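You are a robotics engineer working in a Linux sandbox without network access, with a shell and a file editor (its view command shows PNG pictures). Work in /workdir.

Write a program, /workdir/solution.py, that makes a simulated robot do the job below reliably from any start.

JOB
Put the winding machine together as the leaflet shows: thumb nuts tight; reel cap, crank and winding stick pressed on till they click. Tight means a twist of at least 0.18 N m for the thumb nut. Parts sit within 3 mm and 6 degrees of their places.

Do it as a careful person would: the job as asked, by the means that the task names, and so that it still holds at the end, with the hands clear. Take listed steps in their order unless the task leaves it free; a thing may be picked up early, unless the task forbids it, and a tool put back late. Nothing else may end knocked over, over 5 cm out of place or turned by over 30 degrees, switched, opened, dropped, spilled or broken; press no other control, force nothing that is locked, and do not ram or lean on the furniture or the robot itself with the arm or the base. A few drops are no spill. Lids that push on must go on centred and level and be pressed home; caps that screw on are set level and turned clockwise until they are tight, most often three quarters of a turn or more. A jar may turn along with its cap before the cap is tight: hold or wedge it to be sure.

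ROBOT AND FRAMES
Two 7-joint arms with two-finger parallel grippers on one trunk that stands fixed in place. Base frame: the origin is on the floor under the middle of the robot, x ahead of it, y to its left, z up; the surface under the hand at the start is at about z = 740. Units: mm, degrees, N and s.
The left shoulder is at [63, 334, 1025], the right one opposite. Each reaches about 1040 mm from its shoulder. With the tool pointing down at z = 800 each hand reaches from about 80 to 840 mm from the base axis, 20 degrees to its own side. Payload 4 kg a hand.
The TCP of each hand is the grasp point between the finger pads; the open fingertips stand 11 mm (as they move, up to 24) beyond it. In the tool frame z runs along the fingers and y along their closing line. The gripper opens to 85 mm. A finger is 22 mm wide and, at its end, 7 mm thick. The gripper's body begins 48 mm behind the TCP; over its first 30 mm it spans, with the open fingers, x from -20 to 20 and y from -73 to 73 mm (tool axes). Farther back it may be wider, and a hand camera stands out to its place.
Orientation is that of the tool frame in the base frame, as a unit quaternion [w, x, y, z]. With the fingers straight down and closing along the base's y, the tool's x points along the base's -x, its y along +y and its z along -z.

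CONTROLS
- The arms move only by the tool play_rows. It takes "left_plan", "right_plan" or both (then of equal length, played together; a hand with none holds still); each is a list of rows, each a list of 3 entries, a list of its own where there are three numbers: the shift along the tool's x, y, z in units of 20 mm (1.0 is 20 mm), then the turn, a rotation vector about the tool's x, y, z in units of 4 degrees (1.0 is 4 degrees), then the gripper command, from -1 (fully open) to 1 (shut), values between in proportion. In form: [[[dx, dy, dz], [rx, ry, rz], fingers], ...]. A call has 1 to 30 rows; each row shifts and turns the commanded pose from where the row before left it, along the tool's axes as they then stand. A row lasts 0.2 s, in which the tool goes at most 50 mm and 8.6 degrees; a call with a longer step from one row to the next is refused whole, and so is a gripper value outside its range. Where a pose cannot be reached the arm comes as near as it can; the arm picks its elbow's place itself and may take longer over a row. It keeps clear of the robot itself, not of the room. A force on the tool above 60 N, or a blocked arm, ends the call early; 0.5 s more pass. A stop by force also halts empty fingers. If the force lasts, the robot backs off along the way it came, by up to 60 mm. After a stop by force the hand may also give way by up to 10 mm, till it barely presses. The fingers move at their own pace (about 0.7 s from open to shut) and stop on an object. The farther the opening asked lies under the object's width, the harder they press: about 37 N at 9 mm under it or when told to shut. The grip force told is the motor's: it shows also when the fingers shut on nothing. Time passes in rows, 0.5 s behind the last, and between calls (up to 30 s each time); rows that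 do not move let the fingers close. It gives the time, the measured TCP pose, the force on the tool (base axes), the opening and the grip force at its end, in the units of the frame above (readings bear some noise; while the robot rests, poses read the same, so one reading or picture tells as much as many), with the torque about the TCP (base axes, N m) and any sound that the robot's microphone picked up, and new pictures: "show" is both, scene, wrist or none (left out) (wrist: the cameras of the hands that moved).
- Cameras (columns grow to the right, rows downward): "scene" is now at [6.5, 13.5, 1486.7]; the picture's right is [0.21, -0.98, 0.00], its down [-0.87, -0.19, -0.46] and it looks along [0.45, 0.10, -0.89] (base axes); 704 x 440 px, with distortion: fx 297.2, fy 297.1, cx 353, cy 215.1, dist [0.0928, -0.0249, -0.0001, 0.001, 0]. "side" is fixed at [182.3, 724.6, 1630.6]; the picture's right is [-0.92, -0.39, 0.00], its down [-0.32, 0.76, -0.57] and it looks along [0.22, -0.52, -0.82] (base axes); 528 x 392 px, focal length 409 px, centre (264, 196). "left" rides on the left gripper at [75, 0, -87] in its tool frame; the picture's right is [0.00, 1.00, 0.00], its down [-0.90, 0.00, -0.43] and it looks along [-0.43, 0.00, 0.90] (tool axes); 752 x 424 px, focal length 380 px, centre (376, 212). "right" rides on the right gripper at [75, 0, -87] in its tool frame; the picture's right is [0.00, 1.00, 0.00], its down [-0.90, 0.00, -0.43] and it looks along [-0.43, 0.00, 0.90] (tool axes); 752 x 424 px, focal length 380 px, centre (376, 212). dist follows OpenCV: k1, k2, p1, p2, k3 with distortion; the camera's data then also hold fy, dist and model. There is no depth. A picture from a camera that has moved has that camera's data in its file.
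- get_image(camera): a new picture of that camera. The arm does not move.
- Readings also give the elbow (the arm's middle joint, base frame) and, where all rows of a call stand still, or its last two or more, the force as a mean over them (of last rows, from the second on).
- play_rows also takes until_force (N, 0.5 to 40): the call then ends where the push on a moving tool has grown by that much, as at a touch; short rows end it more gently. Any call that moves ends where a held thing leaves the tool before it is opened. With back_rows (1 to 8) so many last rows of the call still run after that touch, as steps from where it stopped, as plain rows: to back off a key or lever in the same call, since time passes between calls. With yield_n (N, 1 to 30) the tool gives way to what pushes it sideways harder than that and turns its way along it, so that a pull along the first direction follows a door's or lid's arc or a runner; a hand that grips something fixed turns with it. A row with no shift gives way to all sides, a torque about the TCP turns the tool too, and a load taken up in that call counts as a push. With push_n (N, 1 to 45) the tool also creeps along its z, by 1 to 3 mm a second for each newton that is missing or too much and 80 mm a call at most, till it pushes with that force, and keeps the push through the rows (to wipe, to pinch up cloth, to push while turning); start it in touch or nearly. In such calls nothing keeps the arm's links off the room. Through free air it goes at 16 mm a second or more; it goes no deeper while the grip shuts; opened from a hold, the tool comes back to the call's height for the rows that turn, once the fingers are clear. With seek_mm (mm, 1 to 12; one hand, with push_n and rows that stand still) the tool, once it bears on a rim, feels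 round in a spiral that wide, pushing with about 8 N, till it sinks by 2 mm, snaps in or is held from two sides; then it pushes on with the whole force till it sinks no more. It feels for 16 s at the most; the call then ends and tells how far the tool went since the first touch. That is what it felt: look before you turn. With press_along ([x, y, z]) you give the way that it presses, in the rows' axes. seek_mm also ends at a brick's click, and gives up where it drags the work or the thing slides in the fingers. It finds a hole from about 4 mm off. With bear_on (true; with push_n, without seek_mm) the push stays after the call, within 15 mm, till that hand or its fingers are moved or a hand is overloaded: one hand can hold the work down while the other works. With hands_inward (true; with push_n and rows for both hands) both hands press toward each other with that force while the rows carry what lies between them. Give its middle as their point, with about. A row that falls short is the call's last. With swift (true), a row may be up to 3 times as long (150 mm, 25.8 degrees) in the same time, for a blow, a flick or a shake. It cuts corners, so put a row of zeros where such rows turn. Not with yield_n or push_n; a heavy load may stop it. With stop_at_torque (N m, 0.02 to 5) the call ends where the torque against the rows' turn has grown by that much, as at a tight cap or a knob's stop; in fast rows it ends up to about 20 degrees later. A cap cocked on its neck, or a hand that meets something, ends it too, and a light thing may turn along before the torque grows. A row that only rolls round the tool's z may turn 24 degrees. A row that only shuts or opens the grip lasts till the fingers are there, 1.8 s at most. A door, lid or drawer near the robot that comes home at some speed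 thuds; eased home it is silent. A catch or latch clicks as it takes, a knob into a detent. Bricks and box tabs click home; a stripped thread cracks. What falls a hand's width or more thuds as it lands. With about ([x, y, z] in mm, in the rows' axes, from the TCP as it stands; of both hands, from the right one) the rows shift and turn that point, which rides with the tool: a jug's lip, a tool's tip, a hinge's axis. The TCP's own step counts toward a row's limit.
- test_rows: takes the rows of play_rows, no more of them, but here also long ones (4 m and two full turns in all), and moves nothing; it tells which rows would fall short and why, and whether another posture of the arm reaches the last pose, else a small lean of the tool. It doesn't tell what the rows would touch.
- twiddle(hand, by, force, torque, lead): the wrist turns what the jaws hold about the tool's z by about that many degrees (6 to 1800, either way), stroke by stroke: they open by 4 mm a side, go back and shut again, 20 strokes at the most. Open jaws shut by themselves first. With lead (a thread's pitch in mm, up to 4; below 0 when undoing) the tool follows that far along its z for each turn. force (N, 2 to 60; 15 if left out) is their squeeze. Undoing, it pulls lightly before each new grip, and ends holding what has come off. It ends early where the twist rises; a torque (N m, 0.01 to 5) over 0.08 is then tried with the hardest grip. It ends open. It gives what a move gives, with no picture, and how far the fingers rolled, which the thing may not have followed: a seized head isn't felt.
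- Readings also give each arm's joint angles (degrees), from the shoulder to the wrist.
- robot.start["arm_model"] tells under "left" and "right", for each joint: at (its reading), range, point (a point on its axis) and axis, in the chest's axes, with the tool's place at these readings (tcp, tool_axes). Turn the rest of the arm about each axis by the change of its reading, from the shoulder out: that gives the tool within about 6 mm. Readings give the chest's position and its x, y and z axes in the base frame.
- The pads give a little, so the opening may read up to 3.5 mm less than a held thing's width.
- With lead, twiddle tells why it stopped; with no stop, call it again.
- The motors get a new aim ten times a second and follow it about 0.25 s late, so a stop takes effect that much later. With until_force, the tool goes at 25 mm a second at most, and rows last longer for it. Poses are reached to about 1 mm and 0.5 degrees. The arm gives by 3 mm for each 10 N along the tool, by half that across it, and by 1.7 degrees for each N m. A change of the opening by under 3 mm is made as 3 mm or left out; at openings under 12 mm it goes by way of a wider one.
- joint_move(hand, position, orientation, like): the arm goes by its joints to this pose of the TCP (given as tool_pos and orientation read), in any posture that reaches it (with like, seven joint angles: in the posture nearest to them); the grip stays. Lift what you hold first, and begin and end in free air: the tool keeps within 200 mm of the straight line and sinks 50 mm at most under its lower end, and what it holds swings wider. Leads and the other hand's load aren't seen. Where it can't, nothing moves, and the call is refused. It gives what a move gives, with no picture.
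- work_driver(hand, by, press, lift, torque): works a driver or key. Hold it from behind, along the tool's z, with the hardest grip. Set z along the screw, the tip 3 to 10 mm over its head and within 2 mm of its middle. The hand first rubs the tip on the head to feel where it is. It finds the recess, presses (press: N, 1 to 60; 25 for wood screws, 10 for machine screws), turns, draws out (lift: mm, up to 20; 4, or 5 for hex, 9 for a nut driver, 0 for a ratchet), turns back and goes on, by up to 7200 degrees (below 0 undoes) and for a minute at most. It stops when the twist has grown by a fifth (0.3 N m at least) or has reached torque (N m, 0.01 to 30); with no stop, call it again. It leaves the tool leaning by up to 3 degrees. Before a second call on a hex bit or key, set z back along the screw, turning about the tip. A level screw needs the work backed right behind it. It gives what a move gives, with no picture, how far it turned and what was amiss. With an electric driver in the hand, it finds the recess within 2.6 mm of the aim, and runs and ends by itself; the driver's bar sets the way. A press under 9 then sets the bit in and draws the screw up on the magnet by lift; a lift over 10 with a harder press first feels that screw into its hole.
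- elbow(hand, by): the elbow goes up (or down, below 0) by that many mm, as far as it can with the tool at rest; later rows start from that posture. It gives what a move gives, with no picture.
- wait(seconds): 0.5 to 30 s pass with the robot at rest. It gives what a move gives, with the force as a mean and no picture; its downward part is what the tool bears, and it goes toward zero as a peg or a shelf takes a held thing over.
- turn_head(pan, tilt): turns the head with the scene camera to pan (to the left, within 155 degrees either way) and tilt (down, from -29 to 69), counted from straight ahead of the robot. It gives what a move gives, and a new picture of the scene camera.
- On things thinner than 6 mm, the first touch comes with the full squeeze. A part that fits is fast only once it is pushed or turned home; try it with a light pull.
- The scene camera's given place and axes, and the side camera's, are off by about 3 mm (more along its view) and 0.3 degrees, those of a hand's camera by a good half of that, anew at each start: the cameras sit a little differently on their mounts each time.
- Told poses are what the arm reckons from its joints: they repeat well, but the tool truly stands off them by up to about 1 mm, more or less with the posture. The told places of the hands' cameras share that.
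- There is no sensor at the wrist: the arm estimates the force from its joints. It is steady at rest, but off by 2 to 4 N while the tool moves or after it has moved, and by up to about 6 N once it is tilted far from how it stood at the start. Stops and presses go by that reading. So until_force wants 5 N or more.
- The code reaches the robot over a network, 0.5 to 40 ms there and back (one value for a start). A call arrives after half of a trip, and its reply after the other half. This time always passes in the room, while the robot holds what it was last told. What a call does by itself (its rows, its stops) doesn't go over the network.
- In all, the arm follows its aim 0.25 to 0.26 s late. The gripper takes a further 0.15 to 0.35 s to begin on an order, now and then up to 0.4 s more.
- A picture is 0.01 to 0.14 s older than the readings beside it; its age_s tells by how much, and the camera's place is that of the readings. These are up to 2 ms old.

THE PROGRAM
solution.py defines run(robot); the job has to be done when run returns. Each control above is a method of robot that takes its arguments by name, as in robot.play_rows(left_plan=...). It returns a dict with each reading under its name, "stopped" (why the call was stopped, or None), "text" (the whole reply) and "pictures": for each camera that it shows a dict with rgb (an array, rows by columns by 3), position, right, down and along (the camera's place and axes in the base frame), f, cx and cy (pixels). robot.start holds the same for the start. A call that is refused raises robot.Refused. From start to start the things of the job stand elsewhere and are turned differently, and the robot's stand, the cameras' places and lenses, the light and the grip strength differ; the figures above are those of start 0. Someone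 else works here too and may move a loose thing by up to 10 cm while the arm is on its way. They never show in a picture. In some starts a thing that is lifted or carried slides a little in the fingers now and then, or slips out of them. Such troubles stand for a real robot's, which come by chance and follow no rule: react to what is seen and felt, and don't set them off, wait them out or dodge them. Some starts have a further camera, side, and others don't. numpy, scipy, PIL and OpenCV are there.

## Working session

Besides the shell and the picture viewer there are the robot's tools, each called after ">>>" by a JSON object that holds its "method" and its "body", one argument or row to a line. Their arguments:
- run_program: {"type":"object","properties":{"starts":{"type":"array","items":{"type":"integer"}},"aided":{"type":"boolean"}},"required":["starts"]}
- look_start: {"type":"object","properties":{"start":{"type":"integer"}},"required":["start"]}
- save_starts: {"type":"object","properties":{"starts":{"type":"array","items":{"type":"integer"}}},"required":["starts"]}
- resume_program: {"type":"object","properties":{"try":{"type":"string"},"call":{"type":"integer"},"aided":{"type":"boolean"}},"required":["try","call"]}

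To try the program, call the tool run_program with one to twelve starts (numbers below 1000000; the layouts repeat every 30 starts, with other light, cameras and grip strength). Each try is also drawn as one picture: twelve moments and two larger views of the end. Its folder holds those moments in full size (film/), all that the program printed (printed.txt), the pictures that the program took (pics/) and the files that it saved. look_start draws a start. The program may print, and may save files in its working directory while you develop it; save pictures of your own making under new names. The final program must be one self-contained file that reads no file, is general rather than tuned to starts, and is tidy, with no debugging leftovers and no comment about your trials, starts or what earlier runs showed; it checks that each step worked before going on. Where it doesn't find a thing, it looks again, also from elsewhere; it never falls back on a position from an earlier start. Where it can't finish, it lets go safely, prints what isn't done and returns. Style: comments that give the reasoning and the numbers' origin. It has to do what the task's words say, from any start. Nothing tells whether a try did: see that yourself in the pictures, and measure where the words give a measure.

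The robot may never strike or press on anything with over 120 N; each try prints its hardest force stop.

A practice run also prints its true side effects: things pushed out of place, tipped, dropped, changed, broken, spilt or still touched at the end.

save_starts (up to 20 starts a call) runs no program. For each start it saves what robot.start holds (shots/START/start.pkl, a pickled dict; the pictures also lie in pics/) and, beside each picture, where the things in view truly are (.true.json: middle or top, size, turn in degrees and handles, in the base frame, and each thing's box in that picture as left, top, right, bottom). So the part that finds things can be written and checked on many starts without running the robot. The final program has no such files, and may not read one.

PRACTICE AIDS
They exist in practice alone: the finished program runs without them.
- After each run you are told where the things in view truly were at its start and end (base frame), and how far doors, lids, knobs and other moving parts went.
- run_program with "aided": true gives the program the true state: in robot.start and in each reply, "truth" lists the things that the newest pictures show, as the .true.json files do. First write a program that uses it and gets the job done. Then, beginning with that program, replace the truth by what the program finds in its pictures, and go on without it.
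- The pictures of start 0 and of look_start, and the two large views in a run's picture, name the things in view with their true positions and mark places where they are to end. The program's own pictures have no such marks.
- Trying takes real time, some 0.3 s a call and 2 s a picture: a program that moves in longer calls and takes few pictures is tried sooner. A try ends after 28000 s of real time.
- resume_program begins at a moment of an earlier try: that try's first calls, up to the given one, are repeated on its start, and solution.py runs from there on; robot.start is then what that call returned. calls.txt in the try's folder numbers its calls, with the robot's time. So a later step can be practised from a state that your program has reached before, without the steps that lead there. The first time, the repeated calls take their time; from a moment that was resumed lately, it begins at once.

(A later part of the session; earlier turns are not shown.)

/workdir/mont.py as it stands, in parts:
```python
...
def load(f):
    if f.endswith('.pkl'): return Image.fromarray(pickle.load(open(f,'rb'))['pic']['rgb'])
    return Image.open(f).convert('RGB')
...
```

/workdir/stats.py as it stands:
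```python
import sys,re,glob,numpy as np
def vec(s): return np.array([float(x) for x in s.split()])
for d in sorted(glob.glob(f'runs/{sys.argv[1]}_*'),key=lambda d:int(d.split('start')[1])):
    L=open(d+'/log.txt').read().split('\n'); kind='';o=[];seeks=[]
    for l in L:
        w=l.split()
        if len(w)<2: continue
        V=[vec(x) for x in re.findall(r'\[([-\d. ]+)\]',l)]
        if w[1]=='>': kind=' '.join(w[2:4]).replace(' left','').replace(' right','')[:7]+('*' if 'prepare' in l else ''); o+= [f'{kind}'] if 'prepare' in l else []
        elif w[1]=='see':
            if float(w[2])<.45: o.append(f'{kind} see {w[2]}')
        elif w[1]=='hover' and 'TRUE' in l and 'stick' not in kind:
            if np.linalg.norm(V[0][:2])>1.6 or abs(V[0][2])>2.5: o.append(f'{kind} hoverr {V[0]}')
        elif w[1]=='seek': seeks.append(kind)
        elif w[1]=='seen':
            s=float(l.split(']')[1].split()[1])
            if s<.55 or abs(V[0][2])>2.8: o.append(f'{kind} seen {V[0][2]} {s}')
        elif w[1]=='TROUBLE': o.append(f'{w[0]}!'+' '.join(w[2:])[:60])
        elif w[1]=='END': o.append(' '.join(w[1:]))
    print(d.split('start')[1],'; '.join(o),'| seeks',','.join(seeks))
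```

```bash
cd /workdir; sort -k4 -n -r /tmp/mem.txt | head -2; python3 stats.py 012; grep -h -A12 -m1 "PROBE 0 " runs/012_start12[0145]/log.txt | grep PROBE | cut -c1-220
```

```text
00:39:50 Mem: 3984 2139 1613 13 453 1845
00:39:40 Mem: 3984 2137 1611 13 457 1846
120 spindle hoverr [0.1 1.6 0.8]; idler w hoverr [-0.1  1.6  1.5]; drive w hoverr [0.8 1.6 1.2]; thumb n hoverr [0.4 1.7 1. ]; thumb n hoverr [0.6 1.9 1.7]; disc see 0.4; 219!the disc is not where it was seen; thumb n*; crank*; crank*; 438!the crank lies a little otherwise than it was seen; END 17 1402.4 | seeks bridge 
121 spindle hoverr [-1.8  0.7  0.9]; idler w hoverr [-1.4  0.8  1.3]; sleeve hoverr [-0.7 -1.5  1.5]; sleeve*; sleeve* hoverr [ 0.3 -1.9  1.7]; sleeve hoverr [-1.5  1.1  1.6]; thumb n*; crank*; crank* see 0.41; 410!the crank lies a little otherwise than it was seen; crank*; crank* see 0.35; crank*; crank* hoverr [-1.4  1.5 -0. ]; stick seen -2.2 0.53; END 17 1451.8 | seeks spindle,idler w,sleeve,sleeve,bridge ,thumb n,cap,crank
124 thumb n see 0.34; 198!the thumb nut is not where it was seen; crank*; crank*; crank* see 0.44; 430!the crank lies a little otherwise than it was seen; crank hoverr [ 0.6  1.9 -2.3]; END 17 1445.2 | seeks spindle
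125 idler w hoverr [-0.4  2.1  2.5]; sleeve hoverr [ 0.2 -0.7  6.6]; thumb n hoverr [-0.6 -1.9  1.9]; crank*; crank*; END 17 1413.0 | seeks bridge ,stick
126 sleeve see 0.23; 98!the sleeve is not where it was seen; sleeve hoverr [ 0.2 -2.4  2.1]; crank*; crank*; crank hoverr [ 0.4 -1.6 -1.5]; END 17 1417.9 | seeks spindle,idler w,bridge 
128 roller*; roller* hoverr [ 0.1 -0.9  2.6]; crank*; crank seen -1.5 0.54; END 17 1419.7 | seeks spindle,bridge ,crank
131 idler w see 0.31; 59!the idler wheel is not where it was seen; sleeve*; sleeve hoverr [-0.3  0.3  2.8]; sleeve*; sleeve* hoverr [ 0.5 -1.7  2. ]; bridge  hoverr [-0.3 -2.2 -1. ]; thumb n see 0.42; thumb n see 0.38; roller*; crank*; END 17 1465.2 | seeks spindle,sleeve,thumb n
132 198!the left arm was stopped on its way (left hand out of reach,; 199!the left arm was stopped on its way (left hand out of reach,; 200!the left arm was stopped on its way (left hand out of reach,; 201!the left arm was stopped on its way (left hand out of reach,; 202!the left arm was stopped on its way (left hand out of reach,; 203!the left arm was stopped on its way (left hand out of reach,; 204!the left arm was stopped on its way (left hand out of reach,; 205!the left arm was stopped on its way (left hand out of reach,; 206!the left arm was stopped on its way (left hand out of reach,; 207!the left arm was stopped on its way (left hand out of reach,; END 7 624.8 | seeks sleeve,bridge 
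133 sleeve hoverr [-0.3 -0.7  2.6]; thumb n see 0.26; 162!the thumb nut is not where it was seen; END 6 509.9 | seeks sleeve
 174   PROBE 0 -99.0 
 176   PROBE 0.14 -106.0 fingers rolled: 1.0 | strokes: 2 | stopped: the twist at the wrist rose to the torque asked for
 178   PROBE 0.18 -107.0 fingers rolled: 1.0 | strokes: 2 | stopped: the twist at the wrist rose to the torque asked for
 180   PROBE 0.22 -108.0 fingers rolled: 2.0 | strokes: 2 | stopped: the twist at the wrist rose to the torque asked for
 182   PROBE 0.27 -109.0 fingers rolled: 2.0 | strokes: 2 | stopped: the twist at the wrist rose to the torque asked for
 184   PROBE 0.33 -109.0 fingers rolled: 1.0 | strokes: 2 | stopped: the twist at the wrist rose to the torque asked for
 186   PROBE 0.4 -110.0 fingers rolled: 60.0 | strokes: 1
 188   PROBE 0.6 -111.0 fingers rolled: 60.0 | strokes: 2
 201   PROBE 0 -86.0 
 203   PROBE 0.14 -86.0 fingers rolled: 1.0 | strokes: 2 | stopped: the twist at the wrist rose to the torque asked for
 205   PROBE 0.18 -84.0 fingers rolled: 2.0 | strokes: 2 | stopped: the twist at the wrist rose to the torque asked for
 207   PROBE 0.22 -90.0 fingers rolled: 2.0 | strokes: 2 | stopped: the twist at the wrist rose to the torque asked for
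 209   PROBE 0.27 -94.0 fingers rolled: 1.0 | strokes: 2 | stopped: the twist at the wrist rose to the torque asked for
 211   PROBE 0.33 -95.0 fingers rolled: 60.0 | strokes: 1
 213   PROBE 0.4 -96.0 fingers rolled: 60.0 | strokes: 1
 215   PROBE 0.6 -96.0 fingers rolled: 60.0 | strokes: 1
 177   PROBE 0 -96.0 
 179   PROBE 0.14 -101.0 fingers rolled: 1.0 | strokes: 2 | stopped: the twist at the wrist rose to the torque asked for
 181   PROBE 0.18 -101.0 fingers rolled: 0.0 | strokes: 2 | stopped: the twist at the wrist rose to the torque asked for
 183   PROBE 0.22 -101.0 fingers rolled: 2.0 | strokes: 2 | stopped: the twist at the wrist rose to the torque asked for
 185   PROBE 0.27 -102.0 fingers rolled: 60.0 | strokes: 2
 187   PROBE 0.33 -103.0 fingers rolled: 29.0 | strokes: 2 | stopped: the twist at the wrist rose to the torque asked for
 189   PROBE 0.4 -103.0 fingers rolled: 60.0 | strokes: 1
 191   PROBE 0.6 -104.0 fingers rolled: 60.0 | strokes: 1
 180   PROBE 0 -91.0 
 182   PROBE 0.14 -91.0 fingers rolled: 2.0 | strokes: 2 | stopped: the twist at the wrist rose to the torque asked for
 184   PROBE 0.18 -93.0 fingers rolled: 2.0 | strokes: 2 | stopped: the twist at the wrist rose to the torque asked for
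 186   PROBE 0.22 -97.0 fingers rolled: 2.0 | strokes: 2 | stopped: the twist at the wrist rose to the torque asked for
 188   PROBE 0.27 -99.0 fingers rolled: 22.0 | strokes: 2 | stopped: the twist at the wrist rose to the torque asked for
 190   PROBE 0.33 -100.0 fingers rolled: 60.0 | strokes: 1
 192   PROBE 0.4 -101.0 fingers rolled: 60.0 | strokes: 2
 194   PROBE 0.6 -101.0 fingers rolled: 60.0 | strokes: 2
```

```bash
cd /workdir; tail -n 32 runs/012_start133/log.txt | cut -c1-260; echo; grep -n -m1 -B32 -A6 "travel stopped" runs/012_start132/log.txt | cut -c1-260
```

```text
 150    slides [0.86 0.86 0.86 0.67] [ 0.3  0.  -0.2]
 150    hover 28.0 TRUE ge bar [ 0.7  0.2 -1.2] yaw=89.0
 150  plate [-0.3 -0.3  0.3] 0.86
 154  down [-0.1  0.8  0.6] [-0.7  0.2  2.7] 
 156     astray [ 0.3 -0.3  3.1] [0.1 0.1 0.1]
 157  seen [-0.5  0.5  0.6] 0.0 0.89 0.84 seat TRUE ge bar [ 0.7 -0.  -0.3] yaw=90.0
 157 > thumb nut left direct worth 13.5 tilt 0 hand [ 0.   0.  28.4] 0 t 287.6
 162  see 0.26 [0.82, 0.07] [-0.2 -0.   0. ] [0. 0. 0.] TRUE mb nut [-17.   51.9  -0. ] 
 162 TROUBLE the thumb nut is not where it was seen
 172 found thumb nut [417. 350. 752.] 0 0.56
 172 > thumb nut left direct worth 12.6 tilt 0 hand [ 0.   0.  32.4] 0 t 305.6
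 176  see 0.58 [0.79, 0.68] [-0.1 -0.1  0. ] [0. 0. 0.] TRUE mb nut [ 0.   0.2 -0. ] 
 179  grip 25.5 [-0.1 -0.4  0.7] [-0.   0.   0.1]
 182    slides [0.69 0.69 0.69 0.29] [-0.4 -0.   0.5]
 182    hover 25.5 TRUE mb nut [ 0.1 -0.6 -0. ] tilt=1
 182  plate [-0.3  0.1 -0.2] 0.83
 186  down [ 0.5 -0.1  7.7] [-1.8  0.5 -0.4] stopped in row 9 (left hand): the force on the tool changed by as much as was asked; the commanded pose now li
 187   twiddle [ 0.2 -0.7  5.4] 38.5 fingers rolled: 840.0 | strokes: 6 389.8
 188   twiddle [ 0.1 -0.5  3.8] 38.5 fingers rolled: 730.0 | strokes: 5 449.8
 189   twiddle [ 0.5 -0.8  7.2] 0.0 fingers rolled: 119.0 | strokes: 2 | stopped: the grip shut on nothing 479.7
 190   twiddle [ 0.5 -0.9  7.2] 0.0 fingers rolled: 0.0 | strokes: 0 | stopped: the jaws are shut, and hold nothing 481.7
 191   twiddle [ 0.5 -0.9  7.2] 0.0 fingers rolled: 0.0 | strokes: 0 | stopped: the jaws are shut, and hold nothing 483.7
 192   twiddle [ 0.5 -0.9  7.2] 0.0 fingers rolled: 0.0 | strokes: 0 | stopped: the jaws are shut, and hold nothing 485.8
 193   twiddle [ 0.5 -0.9  7.2] 0.0 fingers rolled: 0.0 | strokes: 0 | stopped: the jaws are shut, and hold nothing 487.8
 194   twiddle [ 0.5 -0.9  7.2] 0.0 fingers rolled: 0.0 | strokes: 0 | stopped: the jaws are shut, and hold nothing 489.8
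 195   twiddle [ 0.5 -0.9  7.2] 0.0 fingers rolled: 0.0 | strokes: 0 | stopped: the jaws are shut, and hold nothing 491.9
 196   twiddle [ 0.5 -0.9  7.2] 0.0 fingers rolled: 0.0 | strokes: 0 | stopped: the jaws are shut, and hold nothing 493.9
 197   twiddle [ 0.5 -0.9  7.2] 0.0 fingers rolled: 0.0 | strokes: 0 | stopped: the jaws are shut, and hold nothing 495.9
 198   twiddle [ 0.5 -0.9  7.2] 0.0 fingers rolled: 0.0 | strokes: 0 | stopped: the jaws are shut, and hold nothing 498.0
 199   twiddle [ 0.5 -0.9  7.2] 0.0 fingers rolled: 0.0 | strokes: 0 | stopped: the jaws are shut, and hold nothing 500.0
 200  LOST [412.  -0. 778.] 
 202 END 6 509.9

47- 132  down [ 0.1  0.1 -0.4] [ 1.9 -1.6  4.5] 
48- 135  seen [ 0.2 -0.8 -0.9] -0.0 0.74 0.32 seat TRUE sleeve [-0.9  0.4 -0. ] 
49- 135 > bridge bar right direct worth 14.0 tilt 0 hand [ 0.   0.  23.2] 0 t 261.1
50- 139  see 0.72 [0.9, 0.92] [-0.2  0.2  1.6] [ 0.  0. -0.] TRUE ge bar [-0.5  1.4 -0.7] yaw=-93.0
51- 147  grip 27.9 [ 1.1 -0.9 -1.8] [ 0.6  0.  -0.4]
52- 151    slides [0.9  0.9  0.76 0.72] [-1.1 -0.1 -0.1]
53- 151    hover 27.9 TRUE ge bar [-0.   0.1 -0.3] tilt=1 yaw=90.0
54- 151  plate [-0.3 -0.3 -0. ] 0.89
55- 155  down [-0.5  0.1  5.3] [ 1.5  0.1 -0.1] stopped in row 16 (right hand): the force on the tool changed by as much as was asked; the commanded pose now 
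56- 156  seek [-2.2  1.1  0.6] [ 0.3 -0.5 -0.1] the right tool went since the first touch: [1.6, 1.3, -4.8] | stopped in row 3 (right hand): it sank and bears again, or is held from two sides; the commanded pose is now t
57- 159  seen [-0.8  0.6  0.7] -0.0 0.89 0.76 seat TRUE ge bar [1.4 1.2 0. ] yaw=90.0
58- 159 > thumb nut left direct worth 13.3 tilt 0 hand [ 0.   0.  28.4] 0 t 315.4
59- 164  see 0.66 [0.85, 0.72] [ 0.1 -0.2  0. ] [0. 0. 0.] TRUE mb nut [-0.1  0.3 -0.4] 
60- 169  grip 26.1 [ 0.2 -1.9 -0.7] [0.1 0.  0.3]
61- 172    slides [0.8  0.8  0.37 0.37] [-0.6  0.1  0.3]
62- 172    hover 26.1 TRUE mb nut [-0.1  0.4  0.7] 
63- 172  plate [-0.1 -0.2  0. ] 0.84
64- 176  down [0.6 0.4 7.2] [0.6 2.1 0.3] stopped in row 6 (left hand): the force on the tool changed by as much as was asked; the commanded pose now li
65- 177   twiddle [ 0.1 -0.9  5.5] 38.7 fingers rolled: 840.0 | strokes: 6 403.9
66- 178   twiddle [0.1 0.4 4.5] 38.7 fingers rolled: 740.0 | strokes: 5 463.5
67- 179   twiddle [0.9 1.  3.4] 38.4 fingers rolled: 578.0 | strokes: 6 | stopped: the twist at the wrist rose to the torque asked for 527.8
68- 180   PROBE 0 -92.0 
69- 182   PROBE 0.14 -95.0 fingers rolled: 2.0 | strokes: 2 | stopped: the twist at the wrist rose to the torque asked for
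70- 184   PROBE 0.18 -99.0 fingers rolled: 2.0 | strokes: 2 | stopped: the twist at the wrist rose to the torque asked for
71- 186   PROBE 0.22 -102.0 fingers rolled: 2.0 | strokes: 2 | stopped: the twist at the wrist rose to the torque asked for
72- 188   PROBE 0.27 -102.0 fingers rolled: 1.0 | strokes: 2 | stopped: the twist at the wrist rose to the torque asked for
73- 190   PROBE 0.33 -103.0 fingers rolled: 60.0 | strokes: 1
74- 192   PROBE 0.4 -104.0 fingers rolled: 60.0 | strokes: 2
75- 194   PROBE 0.6 -105.0 fingers rolled: 60.0 | strokes: 1
76- 197  seen [-0.2 -0.4 -0.3] 0.0 0.8 0.3 seat TRUE mb nut [-0.2  0.4 -0. ] 
77- 197 > thumb nut left direct worth 12.2 tilt 0 hand [ 0.   0.  28.4] 0 t 608.9
78- 198     astray [374.   -6.   13.8] [   0.3    0.2 -170.3]
79: 198 travel stopped [486.  81. 847.] [369. 472. 862.] left hand out of reach, approached as far as the arm can: row 9 (row 9: joint 7 at its end (1 is at the should
80- 198 TROUBLE the left arm was stopped on its way (left hand out of reach, approached as far as the arm can: row 9 (row 9: joint 7 at its end (1 is at the shoulder); short by 12.0 mm and 5.0 degrees))
81- 199     astray [-129.1    1.3   53.6] [1.00e-01 6.00e-01 1.74e+02]
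82- 199 travel stopped [485.  80. 846.] [486. -49. 900.] left hand out of reach, approached as far as the arm can: row 3 (row 3: joint 6, 7 at its end (1 is at the sho
83- 199 TROUBLE the left arm was stopped on its way (left hand out of reach, approached as far as the arm can: row 3 (row 3: joint 6, 7 at its end (1 is at the shoulder); short by 6.0 mm and 7.0 degrees))
84- 200     astray [-43.9 -94.6  53.1] [ 1.000e-01 -4.000e-01  1.749e+02]
85- 200 travel stopped [483.  81. 847.] [388.  37. 900.] left hand out of reach, approached as far as the arm can: row 3 (row 3: joint 6, 7 at its end (1 is at the sho
```

```bash
cd /workdir; sed -n 174,200p runs/012_start132/calls.txt | cut -c1-250; python3 -c "
import pickle;s=pickle.load(open('shots/12/start.pkl','rb'));m=s['arm_model'];print(m['left']['range'],m['right']['range'])"; grep -h PROBE runs/012_start1{26,28,31}/log.txt | cut -c1-70; grep -h -E "press|  top|HEARD" runs/012_start12[01]/log.txt | cut -c1-200
```

```text
174 339.7 s play_rows
175 340.8 s play_rows
176 342.6 s play_rows
177 403.9 s twiddle
178 463.5 s twiddle
179 527.8 s twiddle
180 527.8 s get_image
181 539.7 s twiddle
182 539.7 s get_image
183 551.5 s twiddle
184 551.5 s get_image
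185 563.2 s twiddle
186 563.2 s get_image
187 574.9 s twiddle
188 574.9 s get_image
189 583.1 s twiddle
190 583.1 s get_image
191 598.4 s twiddle
192 598.4 s get_image
193 606.6 s twiddle
194 606.6 s get_image
195 607.6 s play_rows
196 608.9 s play_rows
197 608.9 s get_image
198 612.0 s play_rows
199 613.2 s play_rows
200 614.3 s play_rows
[[-175.0, 175.0], [-126.0, 126.0], [-175.0, 175.0], [2.0, 145.0], [-175.0, 175.0], [-117.0, 117.0], [-175.0, 175.0]] [[-175.0, 175.0], [-126.0, 126.0], [-175.0, 175.0], [2.0, 145.0], [-175.0, 175.0], [-117.0, 117.0], [-175.0, 175.0]]
 194   PROBE 0 115.0 
 196   PROBE 0.14 113.0 fingers rolled: 0.0 | strokes: 2 | stopped: th
 198   PROBE 0.18 112.0 fingers rolled: 0.0 | strokes: 2 | stopped: th
 200   PROBE 0.22 110.0 fingers rolled: 2.0 | strokes: 2 | stopped: th
 202   PROBE 0.27 109.0 fingers rolled: 1.0 | strokes: 2 | stopped: th
 204   PROBE 0.33 109.0 fingers rolled: 0.0 | strokes: 0 | stopped: th
 206   PROBE 0.4 109.0 fingers rolled: 0.0 | strokes: 0 | stopped: the
 208   PROBE 0.6 109.0 fingers rolled: 0.0 | strokes: 0 | stopped: the
 179   PROBE 0 -96.0 
 181   PROBE 0.14 -100.0 fingers rolled: 1.0 | strokes: 2 | stopped: t
 183   PROBE 0.18 -101.0 fingers rolled: 2.0 | strokes: 2 | stopped: t
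 185   PROBE 0.22 -101.0 fingers rolled: 1.0 | strokes: 2 | stopped: t
 187   PROBE 0.27 -102.0 fingers rolled: 60.0 | strokes: 1
 189   PROBE 0.33 -102.0 fingers rolled: 33.0 | strokes: 2 | stopped: 
 191   PROBE 0.4 -102.0 fingers rolled: 60.0 | strokes: 1
 193   PROBE 0.6 -103.0 fingers rolled: 60.0 | strokes: 2
 227   PROBE 0 -98.0 
 229   PROBE 0.14 -100.0 fingers rolled: 1.0 | strokes: 2 | stopped: t
 231   PROBE 0.18 -100.0 fingers rolled: 0.0 | strokes: 2 | stopped: t
 233   PROBE 0.22 -101.0 fingers rolled: 1.0 | strokes: 2 | stopped: t
 235   PROBE 0.27 -101.0 fingers rolled: 17.0 | strokes: 2 | stopped: 
 237   PROBE 0.33 -103.0 fingers rolled: 60.0 | strokes: 1
 239   PROBE 0.4 -103.0 fingers rolled: 60.0 | strokes: 2
 241   PROBE 0.6 -104.0 fingers rolled: 60.0 | strokes: 2
 384    HEARD snap
 384   press 16 [-0.4  0.2 -0.8] [-2.8  1.5 14.3] 17.9 heard: snap
 459    HEARD snap
 459   press 16 [ 0.5  0.1 -1.1] [-2.8  1.9 15.6] 20.0 heard: snap
 480   press 16 [ 0.   0.2 -1.7] [-1.2  0.7 15.7] 28.0 
 481    HEARD snap
 481   press 25 [ -0.1   0.8 -11.6] [-1.9  0.3 19.9] 27.5 heard: snap
 402    HEARD snap
 402   press 16 [ 0.   0.4 -1.6] [-4.6  1.9 15.3] 17.9 heard: snap
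 465    HEARD snap
 465   press 16 [-0.3 -0.1 -1.5] [-4.6 -0.8 14.7] 20.0 heard: snap
 483   press 16 [ 0.   0.2 -2.6] [-3.8 -1.8 14.6] 28.0 
 484    HEARD snap
 484   press 25 [ -0.2   0.7 -12.7] [-3.9 -1.6 20.6] 27.5 heard: snap
```

```bash
cd /workdir; cat src/b_shapes.py src/c_parts.py src/d_view.py
```

```text
# ---------------------------------------------------------------- shapes

def ring(radius, z, centre=(0, 0), spacing=2.0):
    """Points round a level circle, their tangents and their outward directions."""
    n = max(12, 4 * round(math.pi * radius / spacing / 2))
    a = (np.arange(n) + 0.5) * 2 * math.pi / n
    out = np.column_stack([np.cos(a), np.sin(a), np.zeros(n)])
    return out * radius + [centre[0], centre[1], z], np.cross(UP, out), out


def segment(a, b, spacing=2.0):
    """Points along a line and their tangents."""
    a, b = np.array(a, float), np.array(b, float)
    n = max(1, round(np.linalg.norm(b - a) / spacing))
    return a + np.outer((np.arange(n) + 0.5) / n, b - a), np.tile(unit(b - a), (n, 1))


class Lathe:
    """A turned solid. The profile lists (radius, height, colour of the band
    that begins there) from the bottom up; a level band is a face."""

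    def __init__(self, profile, centre=(0, 0), rims=None):
        self.profile, self.centre = profile, np.array([centre[0], centre[1], 0.0])
        self.r = np.array([p[0] for p in profile], float)
        self.z = np.array([p[1] for p in profile], float)
        self.rims = range(len(profile)) if rims is None else rims
        self.lo = self.centre + [-self.r.max(), -self.r.max(), self.z.min()]
        self.hi = self.centre + [self.r.max(), self.r.max(), self.z.max()]

    def contains(self, points, margin=0.0):
        p = points - self.centre
        radius = np.interp(p[..., 2], self.z + 1e-6 * np.arange(len(self.z)), self.r)
        return ((p[..., 2] > self.z[0] - margin) & (p[..., 2] < self.z[-1] + margin)
                & (p[..., 0] ** 2 + p[..., 1] ** 2 < np.maximum(radius + margin, 0) ** 2))

    def vertices(self):
        return np.vstack([ring(r, z, self.centre, 1.0)[0] for r, z in zip(self.r, self.z)])

    def creases(self, spacing):
        return [ring(self.r[i], self.z[i], self.centre, spacing)[:2] for i in self.rims if self.r[i] > 0]

    def flanks(self, eye, spacing):
        """The lines along which the view from eye grazes each band."""
        e, lines = eye - self.centre, []
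        for r0, z0, r1, z1 in zip(self.r, self.z, self.r[1:], self.z[1:]):
            if z1 - z0 < 2:
                continue
            cosine = (r0 + (r1 - r0) / (z1 - z0) * (e[2] - z0)) / max(math.hypot(e[0], e[1]), 1e-6)
            for side in (-1, 1) if abs(cosine) < 1 else ():
                a = math.atan2(e[1], e[0]) + side * math.acos(cosine)
                out = np.array([math.cos(a), math.sin(a), 0])
                lines.append(segment(self.centre + r0 * out + z0 * UP, self.centre + r1 * out + z1 * UP, spacing))
        return lines

    def skin(self, spacing):
        """Surface points, their normals and their colour, band by band."""
        for (r0, z0, colour), (r1, z1, _) in zip(self.profile, self.profile[1:]):
            length = math.hypot(r1 - r0, z1 - z0)
            n = max(1, round(length / spacing))
            for s in (np.arange(n) + 0.5) / n:
                points, _, out = ring(r0 + s * (r1 - r0), z0 + s * (z1 - z0), self.centre, spacing)
                yield points, (out * (z1 - z0) - UP * (r1 - r0)) / length, colour


class Box:
    """A box whose edges are rounded with the radius given."""

    def __init__(self, lo, hi, colour=None, rounding=0.0):
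        self.lo, self.hi = np.array(lo, float), np.array(hi, float)
        self.colour, self.rounding = colour, rounding

    def contains(self, points, margin=0.0):
        beyond = np.maximum(self.lo - points, points - self.hi) + self.rounding
        outside = np.sqrt((np.maximum(beyond, 0) ** 2).sum(-1))
        return outside + np.minimum(beyond.max(-1), 0) < self.rounding + margin

    def vertices(self):
        return np.stack(np.meshgrid(*zip(self.lo, self.hi)), -1).reshape(-1, 3)

    def corners(self, spacing):
        """The twelve lines round which the edges are rounded, each with its way out."""
        lo, hi = self.lo + self.rounding, self.hi - self.rounding
        for along in np.eye(3):
            for i, j in ((-1, -1), (-1, 1), (1, -1), (1, 1)):
                out = i * np.roll(along, 1) + j * np.roll(along, 2)
                yield (*segment(np.where(out > 0, hi, lo), np.where(out + along > 0, hi, lo), spacing), out)

    def creases(self, spacing):
        return [] if self.rounding else [line[:2] for line in self.corners(spacing)]

    def flanks(self, eye, spacing):
        lines = []
        for points, tangents, out in self.corners(spacing) if self.rounding else ():
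            normal = unit(np.cross(tangents[0], eye - points[0]))
            normal *= np.sign(normal @ out)
            if (normal * out > -1e-9).all():
                lines.append((points + self.rounding * normal, tangents))
        return lines

    def skin(self, spacing):
        counts = np.maximum(1, np.round((self.hi - self.lo) / spacing)).astype(int)
        ticks = [lo + (np.arange(n) + 0.5) / n * (hi - lo) for lo, hi, n in zip(self.lo, self.hi, counts)]
        for k in range(3):
            for sign, bound in ((-1, self.lo), (1, self.hi)):
                axes = [[bound[k]] if i == k else ticks[i] for i in range(3)]
                points = np.stack(np.meshgrid(*axes), -1).reshape(-1, 3)
                yield points, np.tile(sign * np.eye(3)[k], (len(points), 1)), self.colour


class Model:
    """Solids, plus marks: lines on their faces, such as the mouths of holes."""

    def __init__(self, solids, marks=(), spacing=2.0, crease_weight=0.4):
        self.solids, self.spacing, self.crease_weight = solids, spacing, crease_weight
        self.lo = np.min([s.lo for s in solids], 0)
        self.hi = np.max([s.hi for s in solids], 0)
        self.middle, self.radius = (self.lo + self.hi) / 2, np.linalg.norm(self.hi - self.lo) / 2
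        self.marks = [mark[:2] for mark in marks]
        self.creases = [line for s in solids for line in s.creases(spacing)]
        bands = [band for s in solids for band in s.skin(2 * spacing)]
        self.skin = np.vstack([b[0] for b in bands])
        self.normals = np.vstack([b[1] for b in bands])
        self.colours = np.concatenate([[b[2] or ''] * len(b[0]) for b in bands])

    def contains(self, points, margin=0.0):
        inside = np.zeros(points.shape[:-1], bool)
        near = ((points > self.lo - margin) & (points < self.hi + margin)).all(-1)
        if near.any():
            close = points[near]
            inside[near] = np.any([s.contains(close, margin) for s in self.solids], 0)
        return inside

    def hides(self, points, eye, margin=-0.25):
        """Which points are behind this model for the eye (all in the model's frame)."""
        rays = unit(eye - points)
        with np.errstate(divide='ignore', invalid='ignore'):
            a, b = (self.lo - margin - points) / rays, (self.hi + margin - points) / rays
        enter = np.maximum(np.fmin(a, b).max(1), 0)
        leave = np.minimum(np.fmax(a, b).min(1), np.linalg.norm(eye - points, axis=1) - 25)
        hidden, hit = np.zeros(len(points), bool), leave > enter
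        if hit.any():
            steps = enter[hit, None] + np.outer(leave[hit] - enter[hit], np.linspace(0.01, 1, 32) ** 1.5)
            hidden[hit] = self.contains(points[hit, None] + steps[..., None] * rays[hit, None], margin).any(1)
        return hidden

    def facing(self, eye):
        """Indices of the coloured skin points that the eye sees fairly squarely."""
        shown = np.flatnonzero(((unit(eye - self.skin) * self.normals).sum(1) > 0.35) & (self.colours != ''))
        return shown[~self.hides(self.skin[shown], eye)]

    def edges(self, eye):
        """Visible edge points, tangents and weights. Outlines and marks count
        fully; a crease between two faces of one colour may hardly show."""
        flanks = [line for s in self.solids for line in s.flanks(eye, self.spacing)]
        lines = self.creases + flanks + self.marks
        points, tangents = (np.vstack([line[k] for line in lines]) for k in (0, 1))
        crease = np.arange(len(points)) < sum(len(line[0]) for line in self.creases)
        inward = self.contains(points + unit(points - eye), -0.02)
        weights = np.where(crease & inward, self.crease_weight, 1.0)
        keep = ~self.hides(points, eye) & (weights > 0)
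        return points[keep], tangents[keep], weights[keep]


# ---------------------------------------------------------------- the kit
# Sizes in mm, measured from hand-camera pictures of the kit. A part's frame
# has its origin in the middle of its underside, on its bore, and z up.

TABLE = 740.0
PLATE_THICKNESS, TRAY_FLOOR = 10.0, 5.0

# Pins of the base plate: place in the plate's frame (x along it to the right,
# y away from the label, z = 0 on its top), radius and height.
PINS = {'spindle': (-3.5, 30, 3, 20), 'idler': (28, 30, 3, 20), 'drive': (75.5, 30, 3, 20),
        'left stud': (-50, 30, 4, 41), 'right stud': (122, 30, 4, 41), 'tension': (-35, -38, 4, 45),
        'roller': (30, -42, 3, 29), 'reel': (-105, -25, 4, 39)}


def plate_model():
    solids = [Box((-140, -65, -PLATE_THICKNESS), (140, 65, 0), 'green', rounding=2)]
    label = [(57, -52, 0.2), (127, -52, 0.2), (127, -40, 0.2), (57, -40, 0.2)]
    marks = [segment(label[i - 1], label[i]) for i in range(4)]
    for name, (x, y, radius, height) in PINS.items():
        solids.append(Lathe([(radius, 0, None), (radius, height - 2, None), (radius - 1.6, height - 0.4, None)],
                            (x, y), rims=(1, 2)))
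        if name in ('spindle', 'idler', 'drive'):       # the wheels run on brass washers
            solids.append(Lathe([(8, 0, None), (8, 3, None)], (x, y), rims=()))
            marks.append(ring(8, 3, (x, y)))
    return Model(solids, marks, crease_weight=0)


def wheel_model(radius, colour, shaft):
    face = radius - 2.5                                 # the rest is the rubber tyre
    solids = [Lathe([(3.5, 0, colour), (face, 0, 'black'), (radius, 0.6, 'black'), (radius, 13.4, 'black'),
                     (face, 14, colour), (6 if shaft else 4, 14, None)], rims=(2, 3))]
    marks = [ring(face, 14), ring(face, 0), ring(3.6, 0)]
    if shaft:
        solids.append(Lathe([(6, 14, 'steel'), (6, 46, None), (5, 47, 'steel'), (0, 47, None)]))
    else:
        marks.append(ring(3.6, 14))
    return Model(solids, marks)


def bored(profile, bore, rims=None, spacing=1.5):
    """A turned part with a bore right through."""
    height = profile[-1][1]
    return Model([Lathe(profile, rims=rims)], [ring(bore, 0, spacing=spacing), ring(bore, height, spacing=spacing)],
                 spacing)


PLATE = plate_model()
MODELS = {
    'spindle wheel': wheel_model(12, 'blue', True),
    'idler wheel': wheel_model(19, 'white', False),
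    'drive wheel': wheel_model(28, 'red', True),
    'sleeve': bored([(5, 0, 'black'), (9, 0, 'black'), (9, 20, 'black'), (5, 20, None)], 4.8, (1, 2)),
    'bridge bar': Model([Box((-100, -14, 0), (100, 14, 8), 'steel')],
                        [ring(r, z, (x, 0)) for x, r in ((-86, 5), (-39.5, 7), (39.5, 7), (86, 5)) for z in (0, 8)]),
    'thumb nut': bored([(5, 0, 'brass'), (8.5, 0, 'brass'), (8.5, 5, 'brass'), (12.7, 5, 'brass'), (12.7, 13.3, 'brass'),
                        (12, 14, 'brass'), (5, 14, None)], 4.6, (1, 3, 4)),
    'disc': bored([(5, 0, 'steel'), (8, 0, 'steel'), (8, 2, 'steel'), (13, 2, 'steel'), (13, 7, 'steel'), (5.5, 8, None)],
                  5, (1, 3, 4)),
    'spring': bored([(5, 0, None), (6.5, 0, 'steel'), (6.5, 16, 'steel'), (5, 16, None)], 5, (1, 2), 1.2),
    'roller': bored([(4, 0, 'white'), (10, 0, 'white'), (10, 3, 'white'), (8.5, 7, 'white'), (8.5, 17, 'white'),
                     (10, 21, 'white'), (10, 24, 'white'), (4, 24, None)], 3.7, (1, 2, 5, 6)),
    'reel': bored([(5, 0, 'wood'), (25, 0, 'wood'), (25, 3, 'wood'), (23.5, 3, 'pink'), (23.5, 23, 'wood'),
                   (25, 23, 'wood'), (25, 26, 'wood'), (5, 26, None)], 4.5, (1, 2, 5, 6), 2.0),
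    'cap': Model([Lathe([(4.5, 0, 'yellow'), (9, 0, 'yellow'), (9, 13, 'yellow'), (6, 16, 'yellow'), (0, 16, None)],
                        rims=(1, 2, 3))], [ring(4.2, 0)], 1.5),
    'stick': Model([Lathe([(6, 0, 'wood'), (14, 0, 'wood'), (14, 12, 'wood'), (8.5, 60.5, 'wood'), (6, 64.5, 'wood'),
                           (0, 64.5, None)], rims=(1, 3, 4))], [ring(6.3, 0)], crease_weight=0),
    # The crank's x points from the hub to the knob.
    'crank': Model([Lathe([(6, 0, 'steel'), (9.5, 0, 'steel'), (9.5, 13.5, 'steel'), (0, 13.5, None)], rims=(1, 2)),
                    Box((8, -5.7, 6), (42, 5.7, 12.2), 'steel'),
                    Lathe([(4.5, 12.2, 'black'), (7, 16.5, 'black'), (7, 34, 'black'), (4.5, 36, 'black'), (0, 36, None)],
                          (36, 0), rims=(1, 2, 3))], [ring(6.3, 0)], 1.5),
    'block': Model([Box((-6, -15, 0), (6, 15, 6), 'wood')]),    # the crank's rest in its tray
}


def outline(half_x, half_y, z, spacing):
    corners = [(-half_x, -half_y, z), (half_x, -half_y, z), (half_x, half_y, z), (-half_x, half_y, z)]
    return [segment(corners[i - 1], corners[i], spacing) for i in range(4)]


# A tray's frame lies in the middle of its floor. It is found by its felt.
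FELT = Model([Box((-121, -136, -2), (121, 136, 0))], outline(121, 136, 0.2, 6.0), 300.0, crease_weight=0)
RIM = Model([Box((x, -145, -5), (x + 5, 145, 7)) for x in (-130, 125)]
            + [Box((-130, y, -5), (130, y + 5, 7)) for y in (-145, 140)])
TRESTLE = Model([Box((-5, -25, 0), (5, 25, 12))])       # two carry the bridge bar, 40 mm from its middle
# The leaflet stands 60 mm or more behind the plate and leans back by about
# 25 degrees. These steps, in the plate's frame, lie in front of it.
LEAFLET = Model([Box((-280, 120 + z / 3, -10), (280, 400, z + 30)) for z in range(0, 330, 30)], spacing=200.0)
TOUCHED = Model([Box((-11, -4, 0), (11, 4, 2))])        # whatever a fingertip has come down on

# ---------------------------------------------------------------- pictures

class View:
    """One picture with its camera. blockers are (model, pose) pairs that may
    hide things in it."""

    def __init__(self, picture, mount_error=Pose(), grey=(4.3, 0, 0), blockers=()):
        axes = np.column_stack([picture['right'], picture['down'], picture['along']])
        self.told = Pose(picture['position'], Rotation.from_matrix(axes).as_matrix())
        self.camera = self.told @ mount_error
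        self.focal = np.array([picture['f'], picture.get('fy', picture['f'])])
        self.centre = np.array([picture['cx'], picture['cy']]) - 0.5
        self.dist = picture.get('dist')
        self.rgb = np.array(picture['rgb'], np.uint8)
        self.grey = np.array(grey, np.float32)
        self.blockers, self.mask = list(blockers), None
        self.size = np.array(self.rgb.shape[1::-1])
        # Brightness and two colour differences: shadows hardly show in the latter.
        mix = np.array([[0.33, 0.34, 0.33], [0.8, -0.8, 0], [0.4, 0.4, -0.8]], np.float32)
        self.tones = cv2.GaussianBlur(self.rgb.astype(np.float32) @ mix.T, (0, 0), 0.7)

    def pixels(self, local):
        """Pixels of points given in the camera's frame."""
        xy = local[..., :2] / np.maximum(local[..., 2:], 1)
        if self.dist is not None:
            k1, k2, p1, p2, k3 = self.dist
            x, y = xy[..., 0], xy[..., 1]
            r2 = np.minimum(x * x + y * y, 2.5)
            gain = 1 + r2 * (k1 + r2 * (k2 + r2 * k3))
            xy = np.stack([x * gain + 2 * p1 * x * y + p2 * (r2 + 2 * x * x),
                           y * gain + p1 * (r2 + 2 * y * y) + 2 * p2 * x * y], -1)
        return xy * self.focal + self.centre

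    def project(self, points):
        return self.pixels(self.camera.local(points))

    def sees(self, points, border=4):
        uv = self.project(points)
        seen = ((uv > border) & (uv < self.size - 1 - border)).all(-1)
        for model, pose in self.blockers:
            if seen.any():
                seen[seen] = ~model.hides(pose.local(points[seen]), pose.local(self.camera.t), 0.3)
        return seen

    def open_area(self):
        """1 for the pixels that show the room, 0 for the border and the hand."""
        if self.mask is None:
            self.mask = np.pad(np.ones(self.size[::-1] - 4, np.uint8), 2)
            for model, pose in self.blockers[:1]:
                for solid in model.solids:
                    local = self.camera.local(pose(solid.vertices()))
                    if local[:, 2].max() > 40:
                        local[:, 2] = np.maximum(local[:, 2], 10)
                        cv2.fillConvexPoly(self.mask, cv2.convexHull(self.pixels(local).astype(np.int32)), 0)
        return self.mask

    def normals(self, points, tangents):
        """Unit normals, in the picture, of edges given in space."""
        along = unit(self.project(points + 0.1 * tangents) - self.project(points) + 1e-12)
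        return np.column_stack([-along[:, 1], along[:, 0]])

    def edges(self, model, pose):
        points, tangents, weights = model.edges(pose.local(self.camera.t))
        points, tangents = pose(points), tangents @ pose.R.T
        seen = self.sees(points)
        return points[seen], tangents[seen], weights[seen]

    def find_edges(self, points, tangents, reach):
        """Looks across each expected edge, about reach pixels either way. Gives
        the normals, the offsets of the likeliest edges and their clearness (0..1)."""
        uv, normal = self.project(points), self.normals(points, tangents)
        along = np.column_stack([normal[:, 1], -normal[:, 0]])
        offsets = np.arange(-math.ceil(reach) - 2, math.ceil(reach) + 2.1, 0.5)
        across = uv[:, None] + offsets[None, :, None] * normal[:, None]
        profile = np.mean([sample(self.tones, across + s * along[:, None]) for s in (-1.2, 0, 1.2)], 0)
        # Slope per pixel, relative to the brightness there.
        slope = np.linalg.norm(profile[:, 2:] - profile[:, :-2], axis=-1)
        slope /= profile[..., 0].mean(1, keepdims=True) + 15
        before, middle, after = slope[:, :-2], slope[:, 1:-1], slope[:, 2:]
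        clear = np.where((middle >= before) & (middle > after), middle ** 2 / (middle ** 2 + 0.04 ** 2), 0)
        places = offsets[2:-2] + 0.25 * (after - before) / np.maximum(2 * middle - before - after, 1e-6)
        nearness = np.exp(-0.5 * (offsets[2:-2] / (0.6 * reach)) ** 2)
        rows, best = np.arange(len(points)), np.argmax(clear * np.sqrt(middle) * nearness, 1)
        return normal, np.clip(places[rows, best], -reach - 2, reach + 2), clear[rows, best]

    def jacobian(self, points, normal, pivot):
        """Pixels moved along the normal per mm and per radian about pivot."""
        uv = self.project(points)
        gradient = np.column_stack([((self.project(points + 0.01 * e) - uv) * normal).sum(1) / 0.01
                                    for e in np.eye(3)])
        return np.hstack([gradient, np.cross(points - pivot, gradient)])


def sample(image, uv):
    image, uv = np.asarray(image, np.float32), np.asarray(uv, np.float32)
    return cv2.remap(image, uv[..., 0], uv[..., 1], cv2.INTER_LINEAR, borderMode=cv2.BORDER_REPLICATE)


def freedom(x=0.0, y=0.0, z=0.0, about_x=0.0, about_y=0.0, about_z=0.0, axes=np.eye(3)):
    """How far (mm, degrees) a pose is expected to be off along and about the axes."""
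    spread = np.array([x, y, z, *np.radians([about_x, about_y, about_z])])
    return np.kron(np.eye(2), axes) * spread


def robust_solve(A, b, weights, scale, so_far):
    """Least squares that shrugs off outliers; the unknowns are in units of
    their expected spread, which pulls so_far + step toward zero."""
    step = np.zeros(A.shape[1])
    for width in (3 * scale, 2 * scale, scale, scale):
        w = weights / (1 + ((b - A @ step) / width) ** 2) ** 2
        step = np.linalg.solve((A.T * w) @ A + np.eye(len(step)), (A.T * w) @ b - so_far)
    return step


def fit(model, pose, views, free, reaches=(4, 3, 2, 1.5, 1.5)):
    """Moves the pose within free till the model's edges lie on the pictures'."""
    start, pivot, total = pose, pose(model.middle), np.zeros(free.shape[1])
    for reach in reaches:
        rows = []
        for view in views:
            points, tangents, weights = view.edges(model, pose)
            if len(points):
                normal, offset, clear = view.find_edges(points, tangents, reach)
                rows.append((view.jacobian(points, normal, pose(model.middle)) @ free, offset, weights * clear))
        if not rows:
            break
        A, b, w = (np.concatenate(column) for column in zip(*rows))
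        total += robust_solve(A, b, w, 0.7 * reach, total)
        pose = start.twisted(free @ total, pivot)
    return pose


def edge_support(model, pose, views, weakest=False):
    """The share of the model's visible edges that the pictures show within
    about a pixel; with weakest, of those that run in the worst shown direction."""
    rows = [np.zeros((0, 3))]
    for view in views:
        points, tangents, weights = view.edges(model, pose)
        if len(points):
            normal, offset, clear = view.find_edges(points, tangents, 1.5)
            rows.append(np.column_stack([weights * clear * np.exp(-0.5 * offset ** 2), weights, np.arctan2(*normal.T)]))
    found, expected, angles = np.vstack(rows).T
    share = float(found.sum() / max(expected.sum(), 1))
    if not weakest:
        return share
    # Fans 60 degrees wide; one with few edges in it leans toward the overall share.
    fans = np.abs(np.sin(angles - np.radians(np.arange(0, 180, 15))[:, None])) < 0.5
    return float(((fans @ found + 3 * share) / (fans @ expected + 3)).min())
```

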